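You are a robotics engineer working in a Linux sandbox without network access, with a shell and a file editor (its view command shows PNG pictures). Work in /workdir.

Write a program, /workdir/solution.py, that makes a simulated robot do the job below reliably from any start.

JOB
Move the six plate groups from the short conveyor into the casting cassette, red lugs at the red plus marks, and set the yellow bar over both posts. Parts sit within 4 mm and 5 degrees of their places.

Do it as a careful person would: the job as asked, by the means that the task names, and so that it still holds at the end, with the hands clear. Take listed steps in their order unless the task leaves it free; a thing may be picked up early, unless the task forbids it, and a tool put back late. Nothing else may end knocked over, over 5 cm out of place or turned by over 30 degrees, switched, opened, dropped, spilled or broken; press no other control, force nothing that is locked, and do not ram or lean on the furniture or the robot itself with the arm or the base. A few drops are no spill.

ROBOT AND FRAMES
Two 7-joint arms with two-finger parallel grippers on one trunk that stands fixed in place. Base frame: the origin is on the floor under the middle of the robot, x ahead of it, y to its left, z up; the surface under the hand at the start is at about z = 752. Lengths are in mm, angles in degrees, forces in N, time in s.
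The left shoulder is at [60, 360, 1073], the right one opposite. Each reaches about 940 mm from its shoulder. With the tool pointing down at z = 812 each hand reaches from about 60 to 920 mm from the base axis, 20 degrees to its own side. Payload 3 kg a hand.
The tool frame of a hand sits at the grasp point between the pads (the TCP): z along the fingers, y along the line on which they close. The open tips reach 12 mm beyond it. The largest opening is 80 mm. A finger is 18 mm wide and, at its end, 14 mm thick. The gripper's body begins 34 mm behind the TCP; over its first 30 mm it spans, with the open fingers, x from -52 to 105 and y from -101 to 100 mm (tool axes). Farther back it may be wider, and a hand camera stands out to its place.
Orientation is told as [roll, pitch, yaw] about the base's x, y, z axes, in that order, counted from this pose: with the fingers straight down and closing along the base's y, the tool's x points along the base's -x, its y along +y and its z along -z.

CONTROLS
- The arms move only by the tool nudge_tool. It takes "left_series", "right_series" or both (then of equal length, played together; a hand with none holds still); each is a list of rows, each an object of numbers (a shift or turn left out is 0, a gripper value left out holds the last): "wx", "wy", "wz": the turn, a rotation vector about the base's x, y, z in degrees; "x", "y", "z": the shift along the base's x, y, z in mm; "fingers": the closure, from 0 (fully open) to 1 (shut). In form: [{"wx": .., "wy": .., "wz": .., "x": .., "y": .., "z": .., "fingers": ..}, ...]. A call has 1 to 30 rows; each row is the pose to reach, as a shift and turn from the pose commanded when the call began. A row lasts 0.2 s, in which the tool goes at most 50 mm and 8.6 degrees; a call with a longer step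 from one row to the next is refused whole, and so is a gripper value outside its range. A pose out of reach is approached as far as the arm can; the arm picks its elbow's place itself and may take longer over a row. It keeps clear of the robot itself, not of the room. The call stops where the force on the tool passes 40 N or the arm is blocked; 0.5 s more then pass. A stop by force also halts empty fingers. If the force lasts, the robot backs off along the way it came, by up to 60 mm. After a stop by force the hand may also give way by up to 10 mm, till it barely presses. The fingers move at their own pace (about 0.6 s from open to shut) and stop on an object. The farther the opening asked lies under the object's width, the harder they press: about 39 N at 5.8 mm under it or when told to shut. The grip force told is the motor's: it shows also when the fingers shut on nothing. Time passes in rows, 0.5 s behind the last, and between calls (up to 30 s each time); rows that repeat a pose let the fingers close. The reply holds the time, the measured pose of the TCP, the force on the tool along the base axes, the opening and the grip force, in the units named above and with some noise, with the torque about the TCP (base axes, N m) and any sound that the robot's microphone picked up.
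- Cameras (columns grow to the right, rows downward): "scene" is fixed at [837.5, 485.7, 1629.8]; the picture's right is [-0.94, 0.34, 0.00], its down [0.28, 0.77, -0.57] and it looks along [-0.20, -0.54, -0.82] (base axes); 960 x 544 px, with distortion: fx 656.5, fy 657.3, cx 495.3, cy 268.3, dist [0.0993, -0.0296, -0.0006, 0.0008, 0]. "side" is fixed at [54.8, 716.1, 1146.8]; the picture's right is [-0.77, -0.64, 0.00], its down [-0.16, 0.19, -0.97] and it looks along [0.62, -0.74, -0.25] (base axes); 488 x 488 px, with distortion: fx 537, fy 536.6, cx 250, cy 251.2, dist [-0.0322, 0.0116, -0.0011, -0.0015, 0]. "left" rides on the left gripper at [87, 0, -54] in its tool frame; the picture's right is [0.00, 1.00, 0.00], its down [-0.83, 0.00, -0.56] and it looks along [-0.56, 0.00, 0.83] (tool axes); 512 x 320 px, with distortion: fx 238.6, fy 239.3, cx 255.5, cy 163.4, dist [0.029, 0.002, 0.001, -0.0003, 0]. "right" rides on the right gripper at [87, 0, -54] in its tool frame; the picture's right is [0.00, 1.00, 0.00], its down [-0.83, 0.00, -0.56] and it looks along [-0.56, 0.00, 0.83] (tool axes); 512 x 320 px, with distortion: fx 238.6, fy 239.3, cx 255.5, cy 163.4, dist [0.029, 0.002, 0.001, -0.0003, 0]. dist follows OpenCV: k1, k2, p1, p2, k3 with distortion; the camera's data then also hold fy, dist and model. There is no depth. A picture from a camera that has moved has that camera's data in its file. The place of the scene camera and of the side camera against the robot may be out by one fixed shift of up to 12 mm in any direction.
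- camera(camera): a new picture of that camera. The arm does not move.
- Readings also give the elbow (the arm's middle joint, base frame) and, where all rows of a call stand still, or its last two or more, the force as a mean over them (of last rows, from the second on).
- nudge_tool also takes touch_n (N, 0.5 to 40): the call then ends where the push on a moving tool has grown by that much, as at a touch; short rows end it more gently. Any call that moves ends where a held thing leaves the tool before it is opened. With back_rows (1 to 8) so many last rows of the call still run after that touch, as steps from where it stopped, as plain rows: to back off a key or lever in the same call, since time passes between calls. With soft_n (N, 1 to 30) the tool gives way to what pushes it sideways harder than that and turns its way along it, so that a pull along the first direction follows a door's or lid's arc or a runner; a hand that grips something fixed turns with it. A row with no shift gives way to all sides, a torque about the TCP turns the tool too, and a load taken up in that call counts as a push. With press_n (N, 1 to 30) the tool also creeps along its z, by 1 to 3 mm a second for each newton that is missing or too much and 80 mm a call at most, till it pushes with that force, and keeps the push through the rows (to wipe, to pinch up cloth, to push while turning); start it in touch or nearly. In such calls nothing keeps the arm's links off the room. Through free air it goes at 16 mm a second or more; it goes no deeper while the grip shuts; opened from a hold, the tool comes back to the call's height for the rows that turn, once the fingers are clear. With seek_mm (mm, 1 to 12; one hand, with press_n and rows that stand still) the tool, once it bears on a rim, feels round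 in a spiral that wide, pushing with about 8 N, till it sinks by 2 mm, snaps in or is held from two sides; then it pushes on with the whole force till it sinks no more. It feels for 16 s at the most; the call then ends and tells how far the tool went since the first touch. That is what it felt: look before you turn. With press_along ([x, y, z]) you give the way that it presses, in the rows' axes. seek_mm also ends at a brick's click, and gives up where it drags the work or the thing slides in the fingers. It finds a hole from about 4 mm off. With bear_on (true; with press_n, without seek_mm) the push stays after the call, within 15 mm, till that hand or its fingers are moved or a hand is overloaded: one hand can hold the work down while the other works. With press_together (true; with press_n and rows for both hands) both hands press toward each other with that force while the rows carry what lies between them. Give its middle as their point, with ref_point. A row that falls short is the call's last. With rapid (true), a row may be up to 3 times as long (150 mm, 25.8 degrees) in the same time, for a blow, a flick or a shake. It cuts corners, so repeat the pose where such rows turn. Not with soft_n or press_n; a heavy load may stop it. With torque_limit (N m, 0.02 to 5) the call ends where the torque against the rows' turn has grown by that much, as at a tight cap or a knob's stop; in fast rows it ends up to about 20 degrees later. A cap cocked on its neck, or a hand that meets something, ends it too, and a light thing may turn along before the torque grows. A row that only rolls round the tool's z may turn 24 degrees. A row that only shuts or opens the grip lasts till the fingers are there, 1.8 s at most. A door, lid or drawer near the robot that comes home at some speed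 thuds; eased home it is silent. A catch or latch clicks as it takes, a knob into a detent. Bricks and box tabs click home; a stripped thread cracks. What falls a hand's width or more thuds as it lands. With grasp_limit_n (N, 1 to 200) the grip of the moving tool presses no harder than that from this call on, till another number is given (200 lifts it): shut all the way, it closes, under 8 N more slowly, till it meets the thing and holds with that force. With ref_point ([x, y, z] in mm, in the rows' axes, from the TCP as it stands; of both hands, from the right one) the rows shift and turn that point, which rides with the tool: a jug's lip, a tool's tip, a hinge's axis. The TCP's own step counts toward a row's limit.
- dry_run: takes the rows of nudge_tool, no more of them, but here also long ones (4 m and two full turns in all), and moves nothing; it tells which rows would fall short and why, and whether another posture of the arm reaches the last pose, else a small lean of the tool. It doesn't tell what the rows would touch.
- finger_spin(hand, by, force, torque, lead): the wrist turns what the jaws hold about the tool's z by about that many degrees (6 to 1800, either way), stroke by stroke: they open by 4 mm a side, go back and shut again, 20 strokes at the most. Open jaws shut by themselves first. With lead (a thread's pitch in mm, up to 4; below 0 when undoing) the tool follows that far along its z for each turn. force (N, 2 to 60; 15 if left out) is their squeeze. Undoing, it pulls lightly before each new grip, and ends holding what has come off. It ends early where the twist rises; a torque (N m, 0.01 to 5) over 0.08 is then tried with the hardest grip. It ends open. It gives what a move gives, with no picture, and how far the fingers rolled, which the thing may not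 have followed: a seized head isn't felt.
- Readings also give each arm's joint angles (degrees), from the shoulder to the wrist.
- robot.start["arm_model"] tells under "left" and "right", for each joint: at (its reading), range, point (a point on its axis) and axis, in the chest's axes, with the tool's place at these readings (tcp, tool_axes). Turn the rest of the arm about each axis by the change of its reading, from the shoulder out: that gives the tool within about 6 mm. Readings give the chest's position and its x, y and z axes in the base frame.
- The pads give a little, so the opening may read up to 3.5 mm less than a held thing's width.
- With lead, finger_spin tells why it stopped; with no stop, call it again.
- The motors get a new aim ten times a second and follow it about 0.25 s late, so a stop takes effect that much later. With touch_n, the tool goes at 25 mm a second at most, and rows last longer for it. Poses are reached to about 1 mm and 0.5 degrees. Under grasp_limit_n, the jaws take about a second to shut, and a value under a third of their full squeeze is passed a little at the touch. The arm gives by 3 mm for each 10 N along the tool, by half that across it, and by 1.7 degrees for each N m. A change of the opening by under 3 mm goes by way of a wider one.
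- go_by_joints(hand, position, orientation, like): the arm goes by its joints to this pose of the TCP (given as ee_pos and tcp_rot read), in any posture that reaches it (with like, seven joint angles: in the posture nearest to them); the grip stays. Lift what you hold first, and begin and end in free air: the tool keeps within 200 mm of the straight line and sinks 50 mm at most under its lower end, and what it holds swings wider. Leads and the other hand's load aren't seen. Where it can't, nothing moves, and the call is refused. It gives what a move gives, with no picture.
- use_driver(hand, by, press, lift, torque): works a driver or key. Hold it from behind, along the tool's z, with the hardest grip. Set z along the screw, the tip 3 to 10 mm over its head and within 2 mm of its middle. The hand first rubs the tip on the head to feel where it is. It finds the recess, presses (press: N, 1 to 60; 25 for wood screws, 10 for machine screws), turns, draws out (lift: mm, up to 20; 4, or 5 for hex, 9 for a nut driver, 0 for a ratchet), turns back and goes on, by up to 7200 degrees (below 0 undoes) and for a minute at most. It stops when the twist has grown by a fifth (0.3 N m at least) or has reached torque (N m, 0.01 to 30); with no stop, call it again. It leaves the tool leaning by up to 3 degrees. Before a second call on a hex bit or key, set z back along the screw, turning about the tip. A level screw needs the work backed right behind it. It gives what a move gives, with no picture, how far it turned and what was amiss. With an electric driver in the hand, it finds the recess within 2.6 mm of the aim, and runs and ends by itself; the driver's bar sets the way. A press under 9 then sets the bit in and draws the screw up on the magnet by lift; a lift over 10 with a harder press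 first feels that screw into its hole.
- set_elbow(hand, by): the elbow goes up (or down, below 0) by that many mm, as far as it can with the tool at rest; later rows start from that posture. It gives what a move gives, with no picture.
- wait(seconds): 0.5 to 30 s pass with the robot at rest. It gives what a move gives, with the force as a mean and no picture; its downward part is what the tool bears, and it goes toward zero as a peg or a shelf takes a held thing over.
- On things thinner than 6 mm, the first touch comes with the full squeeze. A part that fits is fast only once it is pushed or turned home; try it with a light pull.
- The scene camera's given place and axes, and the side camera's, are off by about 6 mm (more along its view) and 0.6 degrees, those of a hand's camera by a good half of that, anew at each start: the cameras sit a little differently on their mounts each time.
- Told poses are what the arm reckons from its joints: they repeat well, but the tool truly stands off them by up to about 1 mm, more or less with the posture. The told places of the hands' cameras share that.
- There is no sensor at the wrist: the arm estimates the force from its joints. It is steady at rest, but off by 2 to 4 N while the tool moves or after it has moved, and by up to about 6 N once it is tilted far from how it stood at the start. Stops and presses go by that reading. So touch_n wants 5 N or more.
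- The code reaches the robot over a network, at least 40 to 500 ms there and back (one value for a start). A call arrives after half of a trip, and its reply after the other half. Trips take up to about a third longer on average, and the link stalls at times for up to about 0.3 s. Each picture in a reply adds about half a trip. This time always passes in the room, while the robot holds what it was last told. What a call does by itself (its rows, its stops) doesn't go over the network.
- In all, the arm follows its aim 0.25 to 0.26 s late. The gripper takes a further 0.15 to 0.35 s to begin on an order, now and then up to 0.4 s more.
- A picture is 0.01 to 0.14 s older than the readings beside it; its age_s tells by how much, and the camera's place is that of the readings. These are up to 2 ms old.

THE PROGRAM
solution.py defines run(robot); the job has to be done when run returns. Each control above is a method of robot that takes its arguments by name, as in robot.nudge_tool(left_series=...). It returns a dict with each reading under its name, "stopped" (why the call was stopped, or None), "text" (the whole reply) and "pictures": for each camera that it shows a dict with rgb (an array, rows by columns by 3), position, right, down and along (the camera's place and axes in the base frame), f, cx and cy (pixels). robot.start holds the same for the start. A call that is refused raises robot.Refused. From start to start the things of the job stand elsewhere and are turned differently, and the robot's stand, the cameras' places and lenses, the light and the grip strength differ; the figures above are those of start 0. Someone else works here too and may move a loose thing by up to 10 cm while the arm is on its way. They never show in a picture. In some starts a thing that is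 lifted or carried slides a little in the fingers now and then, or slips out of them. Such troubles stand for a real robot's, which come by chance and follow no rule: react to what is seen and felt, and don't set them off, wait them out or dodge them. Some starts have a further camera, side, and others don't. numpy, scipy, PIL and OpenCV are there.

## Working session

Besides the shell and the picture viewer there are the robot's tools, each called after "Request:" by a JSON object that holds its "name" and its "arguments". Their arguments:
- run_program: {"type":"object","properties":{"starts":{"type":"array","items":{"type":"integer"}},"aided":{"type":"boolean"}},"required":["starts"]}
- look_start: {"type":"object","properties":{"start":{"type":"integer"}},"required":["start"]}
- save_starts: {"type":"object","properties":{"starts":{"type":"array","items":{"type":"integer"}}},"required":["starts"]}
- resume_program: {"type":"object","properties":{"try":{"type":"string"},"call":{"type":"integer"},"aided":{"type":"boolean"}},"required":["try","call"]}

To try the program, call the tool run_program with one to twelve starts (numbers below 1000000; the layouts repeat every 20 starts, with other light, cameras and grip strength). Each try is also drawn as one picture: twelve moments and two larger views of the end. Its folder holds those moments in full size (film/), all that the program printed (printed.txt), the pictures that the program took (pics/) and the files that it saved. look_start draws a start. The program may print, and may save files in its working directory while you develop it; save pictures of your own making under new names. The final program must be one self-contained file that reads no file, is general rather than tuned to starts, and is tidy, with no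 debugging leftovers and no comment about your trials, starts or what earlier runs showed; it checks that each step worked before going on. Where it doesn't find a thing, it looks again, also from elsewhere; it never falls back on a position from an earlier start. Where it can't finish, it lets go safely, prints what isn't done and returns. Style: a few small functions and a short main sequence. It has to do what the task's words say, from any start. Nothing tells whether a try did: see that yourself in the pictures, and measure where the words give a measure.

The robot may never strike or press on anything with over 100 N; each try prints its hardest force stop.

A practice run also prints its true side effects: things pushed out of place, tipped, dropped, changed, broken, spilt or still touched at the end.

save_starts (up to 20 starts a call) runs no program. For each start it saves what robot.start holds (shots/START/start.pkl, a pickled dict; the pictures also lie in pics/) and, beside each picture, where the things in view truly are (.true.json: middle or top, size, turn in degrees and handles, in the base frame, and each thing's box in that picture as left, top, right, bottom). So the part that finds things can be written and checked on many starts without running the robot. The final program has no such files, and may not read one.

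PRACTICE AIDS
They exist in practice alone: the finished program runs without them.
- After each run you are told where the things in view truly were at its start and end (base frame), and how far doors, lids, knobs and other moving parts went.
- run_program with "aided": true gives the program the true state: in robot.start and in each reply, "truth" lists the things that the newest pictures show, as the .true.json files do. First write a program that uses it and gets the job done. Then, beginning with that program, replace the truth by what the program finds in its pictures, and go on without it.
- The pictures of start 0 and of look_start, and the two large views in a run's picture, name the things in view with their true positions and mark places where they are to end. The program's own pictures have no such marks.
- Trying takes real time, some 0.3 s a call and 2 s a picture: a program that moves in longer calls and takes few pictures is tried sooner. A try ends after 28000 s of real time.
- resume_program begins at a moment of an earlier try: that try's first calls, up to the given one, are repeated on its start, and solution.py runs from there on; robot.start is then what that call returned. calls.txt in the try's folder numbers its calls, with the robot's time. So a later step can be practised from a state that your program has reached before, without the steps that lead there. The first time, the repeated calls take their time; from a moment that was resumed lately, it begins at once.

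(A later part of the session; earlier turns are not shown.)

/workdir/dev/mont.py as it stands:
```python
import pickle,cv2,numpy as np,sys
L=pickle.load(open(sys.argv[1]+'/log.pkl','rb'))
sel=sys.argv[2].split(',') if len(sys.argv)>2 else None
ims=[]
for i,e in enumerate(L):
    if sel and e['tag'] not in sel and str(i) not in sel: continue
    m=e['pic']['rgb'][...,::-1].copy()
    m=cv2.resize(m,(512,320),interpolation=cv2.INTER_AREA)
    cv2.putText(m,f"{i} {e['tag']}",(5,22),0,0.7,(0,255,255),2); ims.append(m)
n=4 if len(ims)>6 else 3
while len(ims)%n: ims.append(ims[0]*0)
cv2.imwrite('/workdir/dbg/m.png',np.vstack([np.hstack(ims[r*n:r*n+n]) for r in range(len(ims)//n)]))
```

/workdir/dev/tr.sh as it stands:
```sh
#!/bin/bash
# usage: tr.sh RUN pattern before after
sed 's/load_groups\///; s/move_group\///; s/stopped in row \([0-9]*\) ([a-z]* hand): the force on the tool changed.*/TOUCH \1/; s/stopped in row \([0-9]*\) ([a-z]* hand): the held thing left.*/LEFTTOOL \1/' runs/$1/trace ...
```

```bash
cd /workdir; dev/tr.sh 011_start11 "." | grep -v "sits_in\|measure_group/fit" | awk '/route/{n++} n>=2' | head -120 | cut -c1-175
```

```text
   route [[191, -249, 117, 0], [85, -249, 117, 0], [65, -200, 57, 20], [0, -185, 57, 20], [0, -185, 57, 150], [0, -200, 57, 180]]
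195.4 #68 move_group right n16 [509.7, -348.9, 995.9] [-0.2, -0.1, -0.5] F [1.3, 1.7, -12.0] gap 38.2 33.9  
      truth ('red-', (510.0, -350.0, 943.0), 0.0, 0)
202.1 #69 move_group right n30 [437.7, -288.1, 937.6] [0.0, 0.0, 19.5] F [1.3, 3.1, -11.6] gap 38.2 33.8  
      truth ('red-', (438.0, -288.0, 885.0), 20.0, 0)
206.5 #70 move_group right n30 [424.1, -284.3, 937.8] [0.2, 0.0, 115.5] F [-0.2, 1.4, -1.5] gap 41.8 0.1 TOUCH 19
      truth ('red-', (423.0, -285.0, 877.0), 116.0, 0)
207.7 #71  right n3 [423.8, -284.1, 937.6] [0.3, 0.0, 115.6] F [-1.3, 0.5, -0.7] gap 38.2 33.8  
      truth ('red-', (423.0, -284.0, 878.0), 116.0, 0)
208.9 #72  right n30 [423.5, -284.3, 937.6] [0.1, 0.0, 115.7] F [0.2, 0.0, 0.0] gap 38.2 34.3 TOUCH 3
210.7 #73  right n4 [423.5, -284.2, 937.5] [0.1, 0.0, 115.7] F [1.4, 0.1, -0.2] gap 54.0 0.1  
212.9 #74  right n8 [423.4, -284.7, 1052.0] [0.1, 0.0, 115.7] F [-1.0, 1.0, -0.5] gap 54.0 0.1  
218.5 #75 load_groups right n25 [459.3, -299.5, 1172.0] [0.2, 7.9, -0.4] F [-0.6, 2.2, 0.6] gap 54.0 0.1  
218.5 #76 picture 20 load_groups
221.7 #77 load_groups right n12 [388.9, -289.0, 1282.1] [-0.1, 9.8, -0.1] F [2.7, 3.0, -1.0] gap 54.0 0.0  
221.7 #78 picture 21 load_groups
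225.4 #79 load_groups right n15 [399.9, -520.1, 1179.9] [0.1, 0.2, 0.1] F [-0.4, 2.2, -0.2] gap 54.0 0.1  
229.8 #80 load_groups left n19 [460.1, 99.8, 1172.2] [-0.1, 8.0, -0.1] F [0.4, -0.8, 0.8] gap 79.9 0.0  
229.8 #81 picture 22 load_groups
233.0 #82 load_groups left n12 [390.6, 90.4, 1281.9] [0.0, 9.8, -0.3] F [0.8, -0.4, -1.0] gap 79.9 0.0  
233.0 #83 picture 23 load_groups
   group find_groups/measure_group 0.98 centre [425.0, -138.4, 828.5] [0.0, 0.0, 179.9]
   group find_groups/measure_group 0.96 centre [612.9, -252.1, 875.0] [0.0, 0.0, -3.6]
   group find_groups/measure_group 0.98 centre [610.0, -46.9, 875.6] [0.0, 0.0, 1.5]
   group find_groups/measure_group 0.97 centre [613.9, 52.9, 875.9] [0.0, 0.0, 4.1]
   group find_groups/measure_group 0.87 centre [615.0, 147.2, 874.7] [0.0, 0.0, -4.1]
264.7 #84 pick_group left n4 [390.6, 90.4, 1281.9] [0.0, 9.8, -0.3] F [0.5, -0.1, -0.5] gap 60.1 0.0  
268.7 #85 pick_group left n17 [569.8, 50.3, 1002.4] [0.0, 0.4, 3.9] F [0.2, 0.8, -0.6] gap 60.1 0.0  
268.7 #86 picture 24 pick_group
   fit pick_group/measure_group/measure_group/best_fit/fit blue 0.88 centre [617.7, 50.3, 874.4] [0.2, -1.2, -0.3] moved [2.9, 0.0, 0.9, 0.0, -1.2, 0.0]
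   group pick_group/measure_group 0.97 centre [616.4, 49.9, 873.3] [0.0, 0.0, -0.4]
270.9 #87 pick_group left n6 [615.9, 50.0, 958.6] [0.0, -0.3, -0.2] F [0.3, -1.2, 1.0] gap 60.1 0.1  
273.7 #88 pick_group left n11 [616.3, 49.4, 919.8] [0.2, 0.1, -0.1] F [0.0, -1.7, 0.0] gap 60.1 0.1  
275.5 #89 pick_group left n4 [616.2, 49.5, 919.8] [0.2, 0.1, -0.5] F [0.1, -1.8, -0.2] gap 38.2 34.1  
   route [[191, 150, 117, 0], [85, 150, 117, 0], [65, 120, 57, -20], [0, 120, 57, -20], [0, 120, 57, -150], [0, 120, 57, 180]]
279.4 #90 move_group left n16 [510.6, 50.3, 991.1] [-0.2, 0.1, -0.4] F [1.2, -1.3, -12.5] gap 38.2 34.3  
      truth ('red-', (510.0, 50.0, 945.0), 0.0, 0)
285.9 #91 move_group left n30 [430.3, 20.5, 931.1] [0.0, 0.1, -20.6] F [1.4, -1.5, -11.9] gap 38.2 33.6  
      truth ('red-', (429.0, 21.0, 884.0), -21.0, 0)
292.1 #92 move_group left n28 [425.4, 20.3, 930.5] [0.1, -0.2, 180.0] F [-1.4, -1.4, -12.0] gap 38.2 33.7  
      truth ('red-', (427.0, 20.0, 884.0), -180.0, 0)
292.1 #93 picture 25 seat_group/group_in_hand
   fit seat_group/group_in_hand/fit red 0.84 centre [424.2, 20.9, 885.8] [0.1, -2.0, -179.9] moved [3.4, -0.7, 1.9, -0.0, -1.8, 0.1]
293.9 #94 seat_group left n4 [424.5, 20.6, 930.7] [0.1, -0.2, 179.5] F [-0.5, -1.6, -12.0] gap 38.2 34.0  
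      truth ('red-', (426.0, 21.0, 884.0), 180.0, 0)
297.4 #95 seat_group left n16 [424.6, 20.4, 874.1] [-0.2, 0.3, 179.5] F [-2.0, -1.0, -9.8] gap 38.2 34.8 TOUCH 15
      truth ('red-', (426.0, 21.0, 828.0), 180.0, 0)
299.0 #96 seat_group left n4 [423.8, 20.4, 874.4] [-0.2, 0.3, 179.5] F [-0.7, -0.5, 1.3] gap 51.8 0.0  
      truth ('red-', (426.0, 21.0, 827.0), 180.0, 0)
301.2 #97 seat_group left n8 [423.6, 20.5, 1001.7] [-0.2, 0.3, 179.5] F [-0.2, -0.7, -2.6] gap 51.8 0.1  
301.2 #98 picture 26 seat_group
303.4 #99 pick_group left n4 [423.6, 20.4, 1001.8] [-0.2, 0.3, 179.5] F [-0.1, -0.8, -2.6] gap 60.1 0.0  
310.0 #100 pick_group left n30 [570.6, 149.9, 1001.7] [-0.1, 0.1, -3.8] F [0.3, -1.5, 1.0] gap 60.1 0.1  
311.0 #101 pick_group left n2 [570.6, 149.9, 1001.8] [-0.1, 0.1, -3.8] F [0.3, -1.3, 0.9] gap 60.1 0.0  
311.0 #102 picture 27 pick_group
   fit pick_group/measure_group/measure_group/best_fit/fit blue 0.92 centre [617.0, 150.7, 873.5] [0.5, -0.4, 0.4] moved [1.0, 0.0, 0.3, -0.0, -0.4, 0.0]
   group pick_group/measure_group 0.96 centre [616.5, 149.8, 873.0] [0.0, 0.0, 0.0]
313.3 #103 pick_group left n6 [616.3, 149.5, 957.7] [0.3, 0.0, 0.2] F [-0.2, 0.7, -0.2] gap 60.1 0.1  
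315.9 #104 pick_group left n10 [616.7, 150.6, 925.6] [-0.2, -0.1, -0.2] F [-1.0, -0.6, -1.2] gap 60.1 0.0  
317.9 #105 pick_group left n4 [616.4, 150.1, 925.6] [0.1, -0.1, -0.2] F [-0.8, -1.7, -1.8] gap 38.2 34.2  
      truth ('red-', (615.0, 150.0, 874.0), 0.0, 0)
   route [[191, 250, 117, 0], [85, 250, 117, 0], [65, 200, 57, -20], [0, 200, 57, -20], [0, 200, 57, -20], [0, 200, 57, 0]]
321.8 #106 move_group left n16 [511.2, 150.5, 996.9] [-0.3, 0.3, -0.2] F [1.7, 0.1, -11.0] gap 38.2 34.1  
      truth ('red-', (509.0, 150.0, 945.0), 0.0, 1)
328.4 #107 move_group left n30 [440.7, 100.8, 937.2] [0.2, -0.2, -20.4] F [0.3, -1.5, -12.7] gap 38.2 34.1  
      truth ('red-', (440.0, 101.0, 885.0), -20.0, 0)
331.6 #108 move_group left n13 [425.3, 100.7, 937.7] [0.2, -0.2, -0.5] F [-0.8, -0.9, -12.8] gap 38.2 33.8  
      truth ('red-', (424.0, 101.0, 885.0), 0.0, 0)
331.6 #109 picture 28 seat_group/group_in_hand
   fit seat_group/group_in_hand/fit red 0.95 centre [425.7, 101.1, 886.4] [0.2, -0.7, -0.7] moved [0.9, 0.2, 1.2, -0.0, -0.5, -0.2]
333.3 #110 seat_group left n4 [425.9, 100.6, 935.7] [-0.2, 0.0, 0.0] F [-0.4, -1.2, -12.9] gap 38.2 34.2  
      truth ('red-', (424.0, 101.0, 884.0), 0.0, 0)
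336.9 #111 seat_group left n16 [425.8, 100.2, 879.8] [-0.1, 0.0, 0.1] F [0.0, -1.1, -11.8] gap 38.2 33.9 TOUCH 15
      truth ('red-', (425.0, 100.0, 828.0), 0.0, 0)
338.7 #112 seat_group left n4 [425.9, 100.2, 879.8] [-0.1, 0.0, 0.1] F [0.2, -1.3, -0.2] gap 51.8 0.0  
      truth ('red-', (425.0, 100.0, 827.0), 0.0, 0)
340.9 #113 seat_group left n8 [425.6, 100.4, 1001.9] [-0.1, 0.0, 0.1] F [0.0, -0.4, -1.9] gap 51.8 0.0  
340.9 #114 picture 29 seat_group
345.7 #115 pick_group left n20 [400.4, 520.1, 1180.0] [0.2, 0.0, -0.1] F [-0.4, -0.9, -1.3] gap 51.8 0.2  
347.3 #116 pick_group right n4 [400.2, -519.9, 1179.9] [0.1, 0.2, 0.1] F [-0.2, 2.8, -1.6] gap 60.1 0.0  
352.1 #117 pick_group right n21 [565.1, -48.1, 1001.6] [0.0, 0.0, 1.4] F [0.9, 0.4, 1.2] gap 60.1 0.0  
352.1 #118 picture 30 pick_group
   fit pick_group/measure_group/measure_group/best_fit/fit blue 0.95 centre [611.3, -46.3, 874.2] [0.3, -1.0, 0.8] moved [2.5, 0.0, 0.8, -0.0, -1.0, 0.0]
   group pick_group/measure_group 0.96 centre [610.2, -46.7, 873.3] [0.0, 0.0, 0.7]
354.4 #119 pick_group right n6 [609.8, -46.1, 959.0] [0.0, 0.1, 0.9] F [0.5, 2.0, 0.3] gap 60.1 0.0  
357.2 #120 pick_group right n11 [610.8, -47.5, 920.1] [0.0, 0.1, 0.9] F [-1.1, 0.4, 1.1] gap 60.1 0.1  
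359.0 #121 pick_group right n4 [610.8, -47.5, 920.1] [0.0, 0.1, 0.5] F [-0.6, 0.8, 2.3] gap 38.2 34.1  
   route [[186, 53, 117, 1], [85, 53, 117, 1], [65, 40, 57, -19], [0, 40, 57, -19], [0, 40, 57, -19], [0, 40, 57, 0]]
362.9 #122 move_group right n16 [510.1, -47.5, 990.7] [0.0, 0.2, 0.4] F [0.4, 0.0, -12.6] gap 38.2 33.4  
      truth ('red-', (510.0, -48.0, 944.0), 1.0, 0)
370.2 #123 move_group right n30 [425.7, -58.9, 931.3] [0.0, -0.5, -19.2] F [1.0, 0.7, -11.6] gap 38.2 33.7  
      truth ('red-', (426.0, -59.0, 885.0), -19.0, 1)
372.8 #124 move_group right n10 [425.3, -58.9, 931.3] [0.1, -0.2, -0.3] F [0.1, 1.0, -10.6] gap 38.2 34.3  
      truth ('red-', (426.0, -59.0, 885.0), 0.0, 0)
372.8 #125 picture 31 seat_group/group_in_hand
      truth ('red-', (425.0, -59.0, 885.0), 0.0, 0)
   fit seat_group/group_in_hand/fit red 0.86 centre [425.9, -58.3, 886.1] [0.1, -1.4, -0.6] moved [2.0, 0.5, 1.4, -0.0, -1.2, -0.3]
374.5 #126 seat_group right n4 [425.8, -59.6, 931.2] [0.1, -0.2, 0.2] F [1.2, 1.0, -10.9] gap 38.2 34.0  
      truth ('red-', (426.0, -60.0, 885.0), 0.0, 0)
378.1 #127 seat_group right n16 [426.1, -59.5, 874.4] [-0.1, 0.1, -0.3] F [-0.7, 2.2, -10.0] gap 38.2 33.6 TOUCH 15
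      truth ('red-', (426.0, -60.0, 828.0), 0.0, 0)
380.6 #128 seat_group right n4 [425.3, -59.8, 874.5] [-0.1, 0.1, -0.4] F [1.2, 1.6, -0.6] gap 51.8 0.2  
      truth ('red-', (426.0, -60.0, 827.0), 0.0, 0)
382.8 #129 seat_group right n8 [424.7, -59.2, 1001.6] [-0.3, 0.1, -0.3] F [1.0, -0.6, 1.2] gap 51.8 0.1  
382.8 #130 picture 32 seat_group
384.9 #131 pick_group right n4 [424.8, -59.2, 1001.6] [-0.3, 0.1, -0.3] F [1.5, 0.0, -0.3] gap 60.1 0.1  
388.4 #132 pick_group right n15 [568.2, -249.9, 1002.1] [0.0, 0.1, -3.5] F [0.6, 2.2, -0.6] gap 60.1 0.0  
388.4 #133 picture 33 pick_group
   fit pick_group/measure_group/measure_group/best_fit/fit blue 0.83 centre [615.9, -248.2, 874.0] [0.6, -1.4, 0.6] moved [3.4, 0.0, 1.1, -0.0, -1.4, -0.0]
   group pick_group/measure_group 0.96 centre [614.5, -249.2, 872.8] [0.0, 0.0, 0.3]
390.7 #134 pick_group right n6 [614.2, -248.5, 957.9] [0.0, -0.2, -0.1] F [0.8, 0.7, 0.5] gap 60.1 0.0  
393.5 #135 pick_group right n11 [614.8, -249.4, 919.7] [0.0, -0.1, 0.4] F [1.8, 0.2, 0.4] gap 60.1 0.0  
395.5 #136 pick_group right n4 [614.8, -249.5, 919.8] [0.0, -0.1, 0.4] F [0.5, 0.4, 0.2] gap 38.2 34.0  
   route [[191, -149, 117, 1], [85, -149, 117, 1], [65, -135, 57, -19], [0, -120, 57, -19], [0, -120, 57, -19], [0, -120, 57, 0]]
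399.4 #137 move_group right n16 [508.9, -249.5, 991.1] [0.1, 0.2, 0.4] F [1.3, 1.1, -10.9] gap 38.2 33.7  
      truth ('red-', (509.0, -250.0, 944.0), 1.0, 0)
406.0 #138 move_group right n30 [429.4, -220.4, 931.5] [0.0, 0.1, -19.5] F [2.0, 2.3, -11.3] gap 38.2 33.6  
      truth ('red-', (430.0, -220.0, 885.0), -19.0, 0)
      truth ('red-', (415.0, -284.0, 878.0), 131.0, 0)
408.8 #139 move_group right n11 [423.9, -217.8, 930.9] [0.0, -0.1, -0.4] F [1.1, 4.6, -10.2] gap 38.2 34.0  
```

```bash
cd /workdir && python dev/mont.py runs/011_start5 0,1,2,3,4,5,6,7,8,9; head -24 runs/011_start5/trace.txt | grep -v truth | cut -c1-120
```

```text
4.1 #1 locate_cassette right n17 [399.6, -520.0, 1180.2] [0.0, 0.0, 0.1] F [0.0, 0.0, 0.6] gap 79.9 0.0  
7.7 #2 locate_cassette left n14 [449.5, 170.5, 1252.7] [-0.1, 12.1, 0.1] F [2.1, -0.5, 2.5] gap 79.9 0.0  
7.7 #3 picture 0 locate_cassette
12.6 #4 locate_cassette left n18 [400.7, 519.5, 1179.1] [0.0, 0.1, 0.0] F [1.8, -0.3, 2.9] gap 79.9 0.1  
17.0 #5 locate_cassette right n18 [450.5, -170.2, 1251.9] [0.1, 11.9, 0.0] F [-0.2, 0.0, 0.9] gap 79.9 0.1  
17.0 #6 picture 1 locate_cassette
21.3 #7 locate_cassette right n14 [355.7, -108.1, 1072.3] [-0.1, 19.9, -0.1] F [-1.1, 0.7, 1.0] gap 79.9 0.1  
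21.3 #8 picture 2 locate_cassette
24.9 #9 locate_cassette right n12 [341.6, -108.0, 1001.8] [0.2, 0.3, 0.0] F [-0.1, -0.1, -0.7] gap 79.9 0.0  
24.9 #10 picture 3 locate_cassette
30.4 #11 locate_cassette right n21 [325.7, -198.0, 1031.8] [-0.2, -0.1, 89.9] F [0.4, 1.3, 0.1] gap 79.9 0.0  
30.4 #12 picture 4 locate_cassette
35.8 #13 locate_cassette right n21 [490.8, -107.5, 1012.0] [-0.1, -0.1, 179.9] F [-0.5, -1.2, 0.1] gap 79.9 0.1  
35.8 #14 picture 5 locate_cassette
43.1 #15 locate_cassette right n30 [399.7, -520.7, 1179.7] [0.3, -0.1, 0.2] F [0.2, 1.1, -0.7] gap 79.9 0.0  
44.3 #16 locate_cassette right n2 [399.8, -520.6, 1179.7] [0.3, -0.1, 0.2] F [0.0, 0.9, -0.5] gap 79.9 0.1  
49.3 #17 locate_cassette left n21 [355.5, 12.1, 1071.9] [0.0, 19.7, 0.1] F [1.4, 1.8, 1.5] gap 79.9 0.1  
```

View /workdir/dbg/m.png

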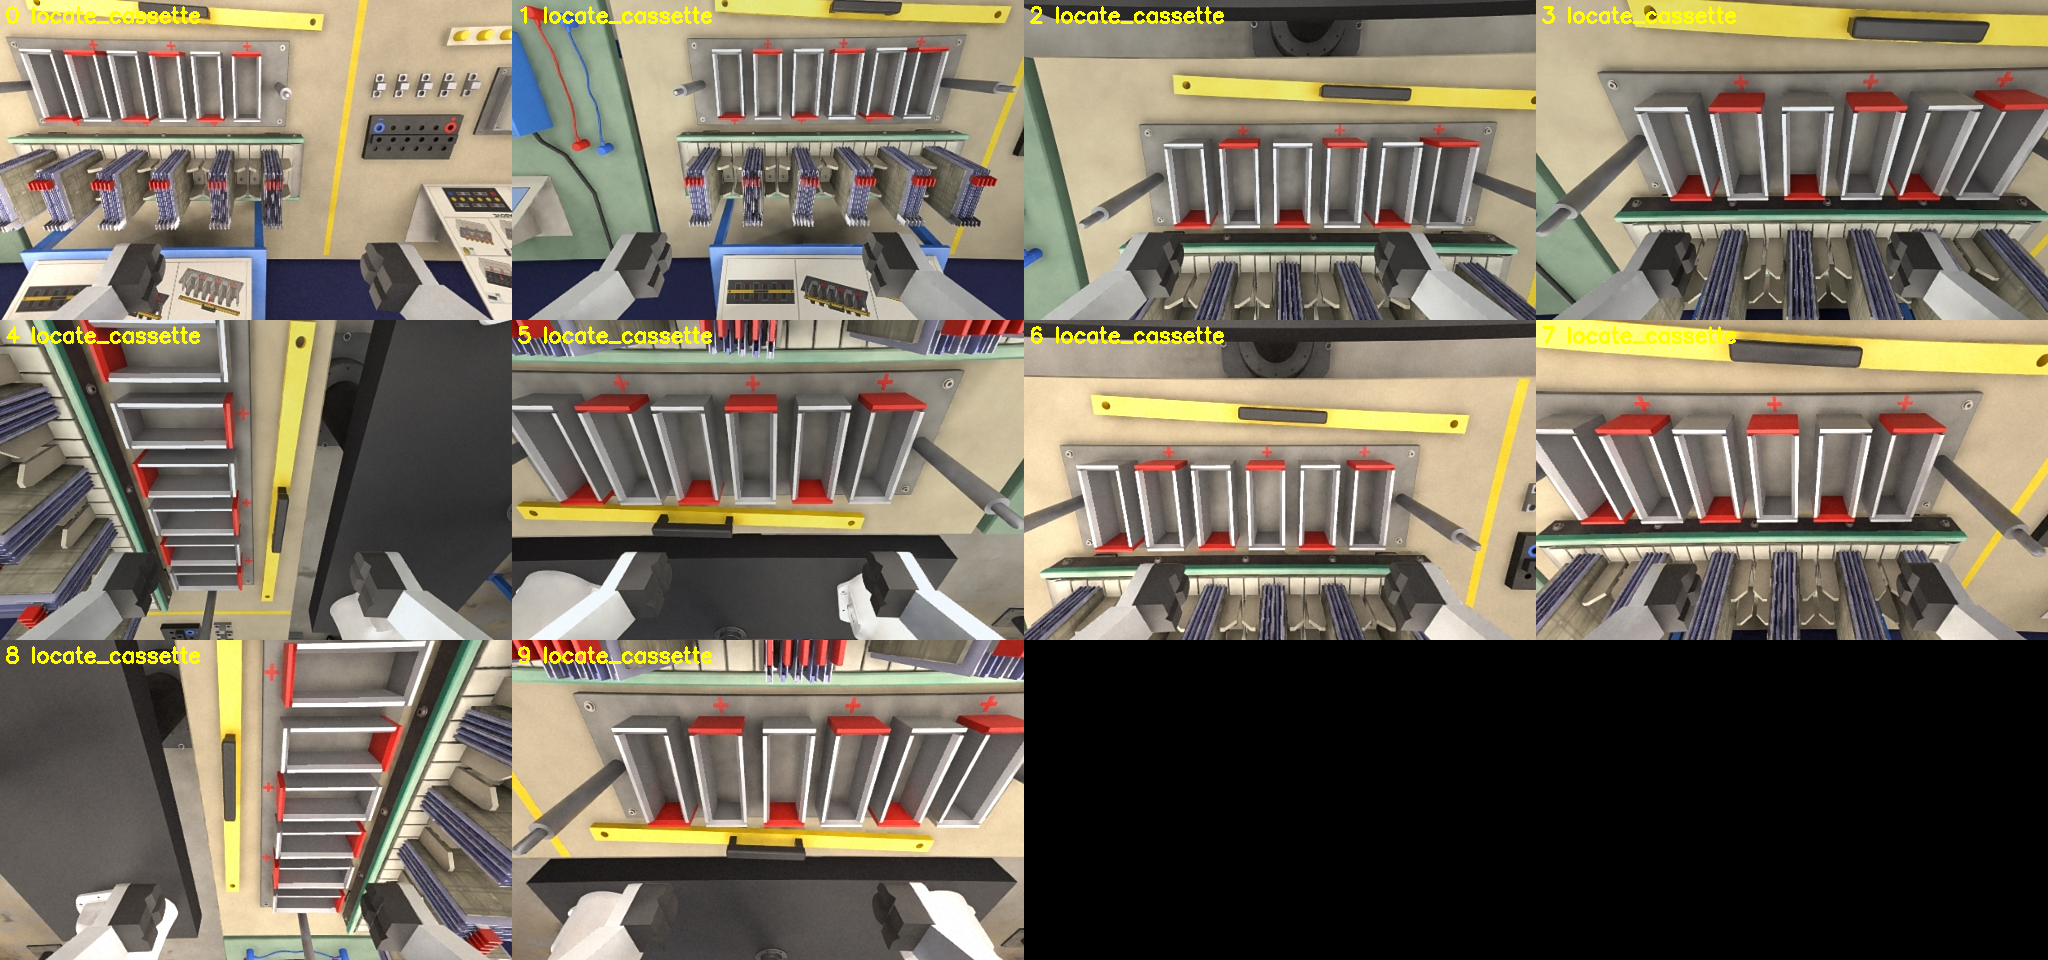

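```bash
cd /workdir; wc -l dev/main.py dev/wrap.py; sed -n 1,420p dev/main.py
```

```text
  759 dev/main.py
   53 dev/wrap.py
  812 total
"""Load six plate groups into the casting cassette and set the hold-down bar over its posts.

Poses are 4 x 4 matrices in mm. The cassette's frame lies in the middle of its base plate's top, y along the
row of pockets. A group's frame lies in the middle of its foot, red lugs toward -x. The bar's frame lies in
the middle of its underside, x along it. A hand's frame lies at the TCP, z up, the camera toward -x.
"""
from collections import namedtuple
from itertools import product

import cv2
import numpy as np
from numpy.linalg import inv, norm
from scipy import ndimage
from scipy.optimize import least_squares, linear_sum_assignment
from scipy.spatial.transform import Rotation

X, Y, Z, ROLL, PITCH, YAW = range(6)

PLATE_Z = 752  # top of the cassette's base plate; the heights below count from it
POCKET_Y = 80 * (np.arange(6) - 2.5)
MARK_X, FIN_X, POST_Y = 81.3, 154, 270
BELT_TOP, WALL_TOP, FIN_TOP, POST_SHOULDER, POST_TOP = 46, 50, 110, 136, 162
GROUP_SIZE = np.array([118, 38, 151])
LUG_MIDDLE = np.array([-43, 0, 143])
GRIP_HEIGHT, GRIP_HEIGHT_AT_POST = 122, 128  # TCP over a group's foot; the palm has to stay above a post
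HANDLE_HEIGHT, HANDLE_WIDTH = 44, 18
PALM_HALF_LENGTH, PALM_HEIGHT = 101, 34
BAR_WAIT_X = -169  # here the palm passes beside the loaded cassette
CLEARANCE = 7  # under a carried group
TRAVEL_Z = PLATE_Z + 250

# A thing as the cameras see it: boxes (low and high corner) that either have its colour or hide it.
Model = namedtuple("Model", "colour pivot shown hiding")
LUGS = Model("red", LUG_MIDDLE, [[(-50, y - 1.15, 136.3), (-35.6, y + 1.15, 150.1)] for y in range(-14, 15, 7)], [])
SEPARATORS = Model("blue", LUG_MIDDLE, [[(-59, -17, 0), (59, 17, 131)]], LUGS.shown)
BAR = Model("yellow", (0, 0, 6), [[(-290.5, -14, 0), (290.5, 14, 12)]],
            [[(x - 4, -4, 11.9), (x + 4, 4, 12)] for x in (-POST_Y, POST_Y)]
            + [[(x - 6, -7, 12), (x + 6, 7, 40)] for x in (-56, 56)] + [[(-62, -9, 40), (62, 9, 52)]])


class Trouble(Exception):
    """A step did not work out."""


def require(condition, complaint):
    if not condition:
        raise Trouble(complaint)


# ---------------------------------------------------------------- geometry

def frame(x=0, y=0, z=0, roll=0, pitch=0, yaw=0):
    pose = np.eye(4)
    pose[:3, :3] = Rotation.from_euler("xyz", [roll, pitch, yaw], degrees=True).as_matrix()
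    pose[:3, 3] = x, y, z
    return pose


def numbers(pose):
    return np.r_[pose[:3, 3], Rotation.from_matrix(pose[:3, :3]).as_euler("xyz", degrees=True)]


def apply(pose, points):
    return np.asarray(points, float) @ pose[:3, :3].T + pose[:3, 3]


def about(point, *move, **named):
    return frame(*point) @ frame(*move, **named) @ frame(*np.negative(point))


def at_height(pose, z):
    return frame(z=z - pose[Z, 3]) @ pose


def alike(pose, other, mm, degrees, point=(0, 0, 0)):
    change = inv(pose) @ other
    return norm(apply(change, point) - point) < mm and norm(numbers(change)[3:]) < degrees


def levelled(pose, point, degrees):
    """The pose set upright about the point if it leans by less than that, else as it is."""
    roll, pitch, yaw = numbers(pose)[3:]
    if np.hypot(roll, pitch) > degrees:
        return pose
    return frame(*apply(pose, point), yaw=yaw) @ frame(*np.negative(point))


def plane(half_x, half_y, step):
    x, y = np.meshgrid(np.arange(-half_x, half_x + 0.1, step), np.arange(-half_y, half_y + 0.1, step), indexing="ij")
    return np.stack([x, y, 0 * x], -1)


# ---------------------------------------------------------------- pictures

class View:
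    """A hand camera's picture. The rows from the fingertips on, if these are given, count as hidden."""

    def __init__(self, picture, mount, fingertips=None):
        self.told = np.eye(4)
        self.told[:3] = np.transpose([picture[key] for key in ("right", "down", "along", "position")])
        self.pose = self.told @ mount
        self.focal = np.array([picture["f"], picture.get("fy", picture["f"])])
        self.centre = np.array([picture["cx"], picture["cy"]])
        self.dist = np.array(picture.get("dist", np.zeros(5)), float)
        rows = None if fingertips is None else int(self.pixels(fingertips)[1])
        r, g, b = np.moveaxis(picture["rgb"][:rows].astype(np.float32), 2, 0)
        light = (r + g + b) / 3 + 20
        self.chroma = {"red": r - g, "yellow": g - b, "blue": b - g}
        self.hue = {"red": (r - np.maximum(g, b)) / light, "yellow": (np.minimum(r, g) - b) / light,
                    "blue": (b - np.maximum(r, g)) / light}
        lens = np.vstack([np.c_[np.diag(self.focal), self.centre], [0, 0, 1]])
        grid = np.indices(r.shape, float)[::-1].reshape(2, -1).T
        self.rays = np.float32(np.c_[cv2.undistortPoints(grid[:, None], lens, self.dist)[:, 0], np.ones(r.size)])

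    def pixels(self, points):
        seen = apply(inv(self.pose), points)
        x, y = np.moveaxis(np.clip(seen[..., :2] / np.maximum(seen[..., 2:], 1), -2, 2), -1, 0)
        k1, k2, p1, p2, k3 = self.dist
        r = x * x + y * y
        gain = 1 + r * (k1 + r * (k2 + r * k3)) + 2 * (p1 * y + p2 * x)
        return np.stack([x * gain + p2 * r, y * gain + p1 * r], -1) * self.focal + self.centre

    def sample(self, colour, points, blur=0):
        """How pure that colour is where the points show; NaN where they don't."""
        where = np.moveaxis(self.pixels(points), -1, 0)[::-1]
        return ndimage.map_coordinates(ndimage.gaussian_filter(self.hue[colour], blur), where, order=1, cval=np.nan)


def agreed(views, colour, points, blur=0):
    """The least of that colour that any view shows at the points; 0 where fewer than two show them."""
    samples = np.array([view.sample(colour, points, blur) for view in views])
    return np.where(np.isfinite(samples).sum(0) > 1, np.fmin.reduce(samples), 0)


def box_faces(view, pose, boxes, rays, blur):
    """How much of each ray's blurred pixel the boxes' visible faces cover, indexed [face axis, box, ray]."""
    camera = np.float32(inv(pose) @ view.pose)
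    rays = camera[:3, :3] @ rays.T * np.float32(0.85 * view.focal[0] / blur)
    corners = np.float32(boxes) - camera[:3, 3]
    faces = np.clip(0, corners[:, 0], corners[:, 1])

    def between_edges(axis, across):
        face, edges = faces[:, axis, None, None], corners[:, :, across, None]
        sides = np.tanh((rays[across] * face - rays[axis] * edges) * (np.sign(face) / np.hypot(face, edges + 1e-3)))
        return np.maximum(sides[:, 0] - sides[:, 1], 0) / 2

    return np.array([between_edges(axis, axis - 1) * between_edges(axis, axis - 2) for axis in range(3)])


def render(view, pose, model, rays, blur):
    """The share of the model's coloured faces in each ray's pixel, indexed [face axis, ray]."""
    faces = box_faces(view, pose, model.shown + model.hiding, rays, blur)
    picture = np.zeros_like(faces[:, 0])
    for box in np.argsort(-norm(apply(pose, np.mean(model.shown, 1)) - view.pose[:3, 3], axis=1)):
        picture = picture * (1 - faces[:, box].sum(0)) + faces[:, box]
    return picture * np.prod(1 - faces[:, len(model.shown):].sum(0), 0)


def comparison(view, pose, model, scale):
    """A function that tells how the model at a pose near this one differs from the view, blurred by scale mm."""
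    low, high = np.min(model.shown, (0, 1)), np.max(model.shown, (0, 1))
    hull = [[low - 2 * scale - 4, high + 2 * scale + 4]]
    near = np.flatnonzero(box_faces(view, pose, hull, view.rays, 0.5).sum((0, 1)) > 0.5)
    if len(near) < 100:
        return None
    near = np.random.default_rng(0).permutation(near)[:1500 if scale else 6000]
    rays = view.rays[near]
    blur = scale * view.focal[0] / norm(apply(pose, (low + high) / 2) - view.pose[:3, 3])
    seen = ndimage.gaussian_filter(view.chroma[model.colour], blur).ravel()[near]
    by_faces = scale < 1 or model is SEPARATORS
    trust = 1 - 0.8 * (scale < 1) * render(view, pose, model, rays, 1.5)[Y]  # flanks are shaded unevenly
    seen = (seen - seen.mean()) / (seen.std() + 1e-3) * trust

    def misfit(moved):
        faces = render(view, moved, model, rays, np.hypot(blur, 1))
        shades = np.transpose(np.vstack([faces if by_faces else faces.sum(0), np.ones(len(rays))]) * trust)
        return seen - shades @ np.linalg.lstsq(shades, seen, rcond=1e-3)[0]

    return misfit


def fit(views, model, pose, free, scales=(5, 2, 0.7, 0)):
    """Move the model along its free axes, coarse to fine, till it looks like the views: (pose, match up to 1)."""
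    axes = np.eye(6)[list(free)]
    for scale in scales:
        misfits = [misfit for view in views if (misfit := comparison(view, pose, model, scale))]
        if not misfits:
            return pose, 0

        def moved(step):
            return pose @ about(model.pivot, *step @ axes)

        def errors(step):
            return np.concatenate([misfit(moved(step)) for misfit in misfits])

        step = np.zeros(len(axes))
        stiffness = 0.01 + 0.1 * scale * (np.array(free) >= ROLL)
        for _ in range(8):
            error = errors(step)
            slopes = np.array([errors(step + 0.1 * unit) - error for unit in np.eye(len(axes))]) / 0.1
            weighted = slopes / (1 + 4 * error ** 2)
            change = np.linalg.solve(weighted @ slopes.T + np.diag(stiffness), -weighted @ error - stiffness * step)
            step += change / max(1, abs(change).max() / (scale + 2))
            if abs(change).max() < 0.03 + scale / 20:
                break
        pose, match = moved(step), 1 - np.mean(errors(step) ** 2)
    return pose, match


def best_fit(fits):
    return max(fits, key=lambda pose_and_match: pose_and_match[1])


def best_match(picture, spots, shape, yaws):
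    """Slide and turn shape(x, y), a pattern of weights, over a picture sampled at the spots: (score, spot, yaw)."""
    grid = plane(320, 320, norm(spots[0, 1] - spots[0, 0]))
    found = []
    for yaw in yaws:
        weights = shape(*np.moveaxis(apply(frame(yaw=-yaw), grid)[..., :2], 2, 0))
        score = cv2.filter2D(np.float32(picture), -1, weights / weights.clip(0).sum(), borderType=cv2.BORDER_CONSTANT)
        found.append((score.max(), tuple(spots.reshape(-1, 3)[score.argmax()]), yaw))
    return max(found)


# ---------------------------------------------------------------- finding things

def find_cassette(views):
    """The rough pose of the cassette by its red end walls, and at which end of each pocket (+-1) they are."""
    spots = plane(360, 600, 4) + (520, 0, PLATE_Z + WALL_TOP)
    red = agreed(views, "red", spots).clip(0, 0.7)

    def by_turns(first):
        def walls(x, y):
            pocket = abs(y[..., None] - POCKET_Y) < 27
            return (abs(abs(x) - 64) < 5) * np.sign(x) * (pocket @ ends)
        ends = first * (-1) ** np.arange(6)
        return *best_match(red, spots, walls, range(-30, 31, 2)), tuple(ends)

    score, (x, y, _), yaw, red_ends = max(by_turns(1), by_turns(-1))
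    require(score > 0.25, "the cassette is not to be seen")
    return frame(x, y, PLATE_Z, yaw=yaw), red_ends


def find_mark(view, mark):
    """The pixel of the red plus that lies within 10 mm of that pose, if all of it shows."""
    x, y, _ = abs(plane(12, 12, 0.5)).T
    cross = ndimage.gaussian_filter(np.float32((np.minimum(x, y) < 2.3) & (np.maximum(x, y) < 9.3)), 2)
    patch = np.nan_to_num(view.sample("red", apply(mark, plane(24, 24, 0.5))))
    score = cv2.matchTemplate(patch, cross, cv2.TM_CCOEFF_NORMED)
    peak = np.maximum(score - score.max() + 0.1, 0)
    if score.max() < 0.85 or peak[[0, -1]].any() or peak[:, [0, -1]].any():
        return None
    return view.pixels(apply(mark, [*np.multiply(ndimage.center_of_mass(peak), 0.5) - 12, 0]))


def calibrate(views_by_hand, cassette, red_ends):
    """The exact pose of the cassette and how each camera sits on its hand, both from the plus marks."""
    marks = [(end * MARK_X, y, 0.5) for end, y in zip(red_ends, POCKET_Y)]
    sightings = [(hand, view, mark, pixel) for hand, views in enumerate(views_by_hand) for view in views
                 for mark in marks if (pixel := find_mark(view, cassette @ frame(*mark))) is not None]
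    for hand in (0, 1):
        ends = [np.sign(mark[X]) for seen_by, _, mark, _ in sightings if seen_by == hand]
        require(min(ends.count(1), ends.count(-1)) >= 2, "too few plus marks are to be seen")
    spread = np.r_[50, 50, 0.3, 10, np.tile([3, 3, 3, 0.5, 0.5, 0.5], 2)]

    def unpack(values):
        return cassette @ frame(*values[:3], yaw=values[3]), [frame(*values[4:10]), frame(*values[10:])]

    def errors(values):
        pose, mounts = unpack(values)
        for hand, view, _, _ in sightings:
            view.pose = view.told @ mounts[hand]
        misses = [view.pixels(apply(pose, mark)) - pixel for _, view, mark, pixel in sightings]
        return np.r_[np.ravel(misses), 0.3 * values / spread]

    result = least_squares(errors, 0 * spread, loss="soft_l1", f_scale=0.4)
    require(np.median(abs(result.fun)) < 0.5, "the plus marks do not agree")
    return unpack(result.x)


def sits_in(views, pocket):
    pose, match = fit(views, LUGS, pocket, (X, Y, Z, YAW), scales=(2, 0.7, 0))
    return match > 0.7 and alike(pose, pocket, 6, 5, LUG_MIDDLE)


def lies_on_posts(views, seat):
    pose, match = fit(views, BAR, seat, range(6), scales=(2, 0))
    return match > 0.6 and all(alike(pose, seat, 7, 5, (x, 0, 0)) for x in (-POST_Y, POST_Y))


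def within_cell(group, cassette):
    """Whether the lugs are no farther away than the conveyor; behind it, the leaflet shows pictures of groups."""
    return apply(inv(cassette) @ group, LUG_MIDDLE)[X] < 260


def on_belt(group, cassette):
    x, _, z = apply(inv(cassette) @ group, LUG_MIDDLE)
    return x > 110 and abs(z - LUG_MIDDLE[Z] - BELT_TOP) < 5


def measure_group(views, guess, cassette, headings):
    """A group's place from its lugs, and from its separators which way it faces and leans: (pose, match or 0)."""
    lugs, match = fit(views, LUGS, guess, range(6), scales=(10, 5, 2, 0.7, 0))
    if match < 0.8:
        return lugs, 0
    standing = on_belt(lugs, cassette)
    unpitched = lugs @ about(LUG_MIDDLE, pitch=-numbers(lugs)[PITCH])
    guesses = (unpitched @ about(LUG_MIDDLE, pitch=pitch, yaw=yaw)
               for pitch, yaw in product([0] if standing else range(-50, 51, 25), headings))
    body, blue = best_fit(fit(views, SEPARATORS, guess, [PITCH], scales=(5, 3)) for guess in guesses)
    group, _ = fit(views, LUGS, levelled(body, LUG_MIDDLE, 180 if standing else 4), (X, Y, Z, YAW))
    return group, match * (blue > 0.3)


def find_groups(views, cassette):
    """The poses of the groups, the clearest first, starting from red spots on which the views agree."""
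    heights = np.arange(96, 210, 6)[:, None] * (0, 0, 1)
    spots = apply(cassette, plane(240, 420, 4)[:, :, None] + heights + (20, 0, 0))
    red = agreed(views, "red", spots, blur=2)
    peaks = (red == ndimage.maximum_filter(red, 9)) & (red > 0.25)
    found = []
    for spot in spots[peaks]:
        guesses = (frame(*spot, yaw=yaw) @ frame(*-LUG_MIDDLE) for yaw in range(0, 180, 45))
        guess, _ = best_fit(fit(views, LUGS, guess, (X, Y, Z, YAW), scales=(10, 5, 2)) for guess in guesses)
        found.append(measure_group(views, guess, cassette, (0, 180)))
    groups = []
    for pose, match in sorted(found, key=lambda candidate: -candidate[1]):
        if match and within_cell(pose, cassette) and not any(alike(pose, other, 25, 999, LUG_MIDDLE) for other in groups):
            groups.append(levelled(pose, LUG_MIDDLE, 180))
    return groups


def find_bar(views, cassette):
    def strip(x, y):
        return (abs(x) < 290) * ((abs(y) < 14) - 0.5 * (abs(abs(y) - 26) < 7)) - (abs(x) < 55) * (abs(y) < 8)

    found = []
    for top in (0, 75, POST_SHOULDER + 20):
        spots = plane(320, 280, 4) + apply(cassette, (0, 0, top))
        _, spot, yaw = best_match(agreed(views, "yellow", spots).clip(0, 0.8), spots, strip, range(0, 180, 2))
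        found.append(fit(views, BAR, frame(*spot, yaw=yaw) @ frame(z=-12), range(6), scales=(10, 5, 2, 0)))
    bar, match = best_fit(found)
    require(match > 0.6, "the bar is not to be seen")
    roll, pitch, yaw = numbers(bar)[3:]
    require(abs(roll) < 40, "the bar lies on its side")
    return frame(*bar[:3, 3], roll * (abs(roll) > 6), pitch * (abs(pitch) > 1.5), yaw)


# ---------------------------------------------------------------- the robot

class Arm:
    def __init__(self, robot, name):
        self.robot, self.name, self.reply = robot, name, robot.start
        self.side = 1 if name == "left" else -1
        self.mount = np.eye(4)

    def read(self, what):
        return self.reply[f"{self.name}_{what}"]

    @property
    def pose(self):
        return frame(*self.read("ee_pos"), *self.read("tcp_rot"))

    def holds(self, width, within=4):
        return abs(self.read("finger_gap") - width) < within and self.read("finger_force") > 5

    def wound(self, pose):
        """The pose's numbers, with the yaw counted the way that this wrist gets there."""
        values = numbers(pose)
        values[YAW] = self.side * ((self.side * values[YAW] + 232) % 360 - 232)
        return values

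    def turns_to(self, pose):
        return -205 < self.side * self.wound(pose)[YAW] < 100

    def look(self, between_fingers=False):
        picture = self.robot.camera(camera=self.name)["pictures"][self.name]
        return View(picture, self.mount, None if between_fingers else apply(self.pose, (-14, 0, -12)))

    def send(self, rows, **limits):
        try:
            self.reply = self.robot.nudge_tool(**{f"{self.name}_series": rows}, **limits)
        except self.robot.Refused as refusal:
            raise Trouble(f"a move was refused: {refusal}")
        return not self.reply["stopped"]

    def fingers(self, gap, force=200):
        self.send([{"fingers": 1 - min(gap, 80) / 80}] * 4, grasp_limit_n=force)

    def follow(self, goals, step, **limits):
        """Go through the poses on straight lines, easing in and out; False if the arm was stopped."""
        path = [self.wound(self.pose)]
        for goal in goals:
            way = self.wound(goal) - path[-1]
            count = int(max(norm(way[:3]) / step, abs(way[3:]).sum() / 8)) + 1
            path += list(path[-1] + np.convolve(np.ones(count), np.ones(3)).cumsum()[:, None] / (3 * count) * way)
        poses = [frame(*values) for values in path + path[-1:]]
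        for first in range(0, len(poses) - 1, 30):
            start, rows = poses[first], []
            for pose in poses[first + 1:first + 31]:
                turn = Rotation.from_matrix(pose[:3, :3] @ start[:3, :3].T).as_rotvec(degrees=True)
                rows.append(dict(zip(("x", "y", "z", "wx", "wy", "wz"), np.r_[(pose - start)[:3, 3], turn].tolist())))
            if not self.send(rows, **limits):
                return False
        return True

    def move(self, *goals, step=45):
        require(self.follow(goals, step), f"the {self.name} hand was stopped: {self.reply['stopped']}")
        require(alike(self.pose, goals[-1], 8, 3), f"the {self.name} hand fell short of its aim")

    def feel(self, *goals, force=9):
        """Go slowly through the poses; True if the hand met something on the way."""
        return not self.follow(goals, 5, touch_n=force)

    def travel(self, goal):
        """Go to the pose above everything that stands on the table."""
        over = [at_height(pose, max(pose[Z, 3], TRAVEL_Z)) for pose in (self.pose, goal)]
        self.move(*over, goal)

    def park(self):
```

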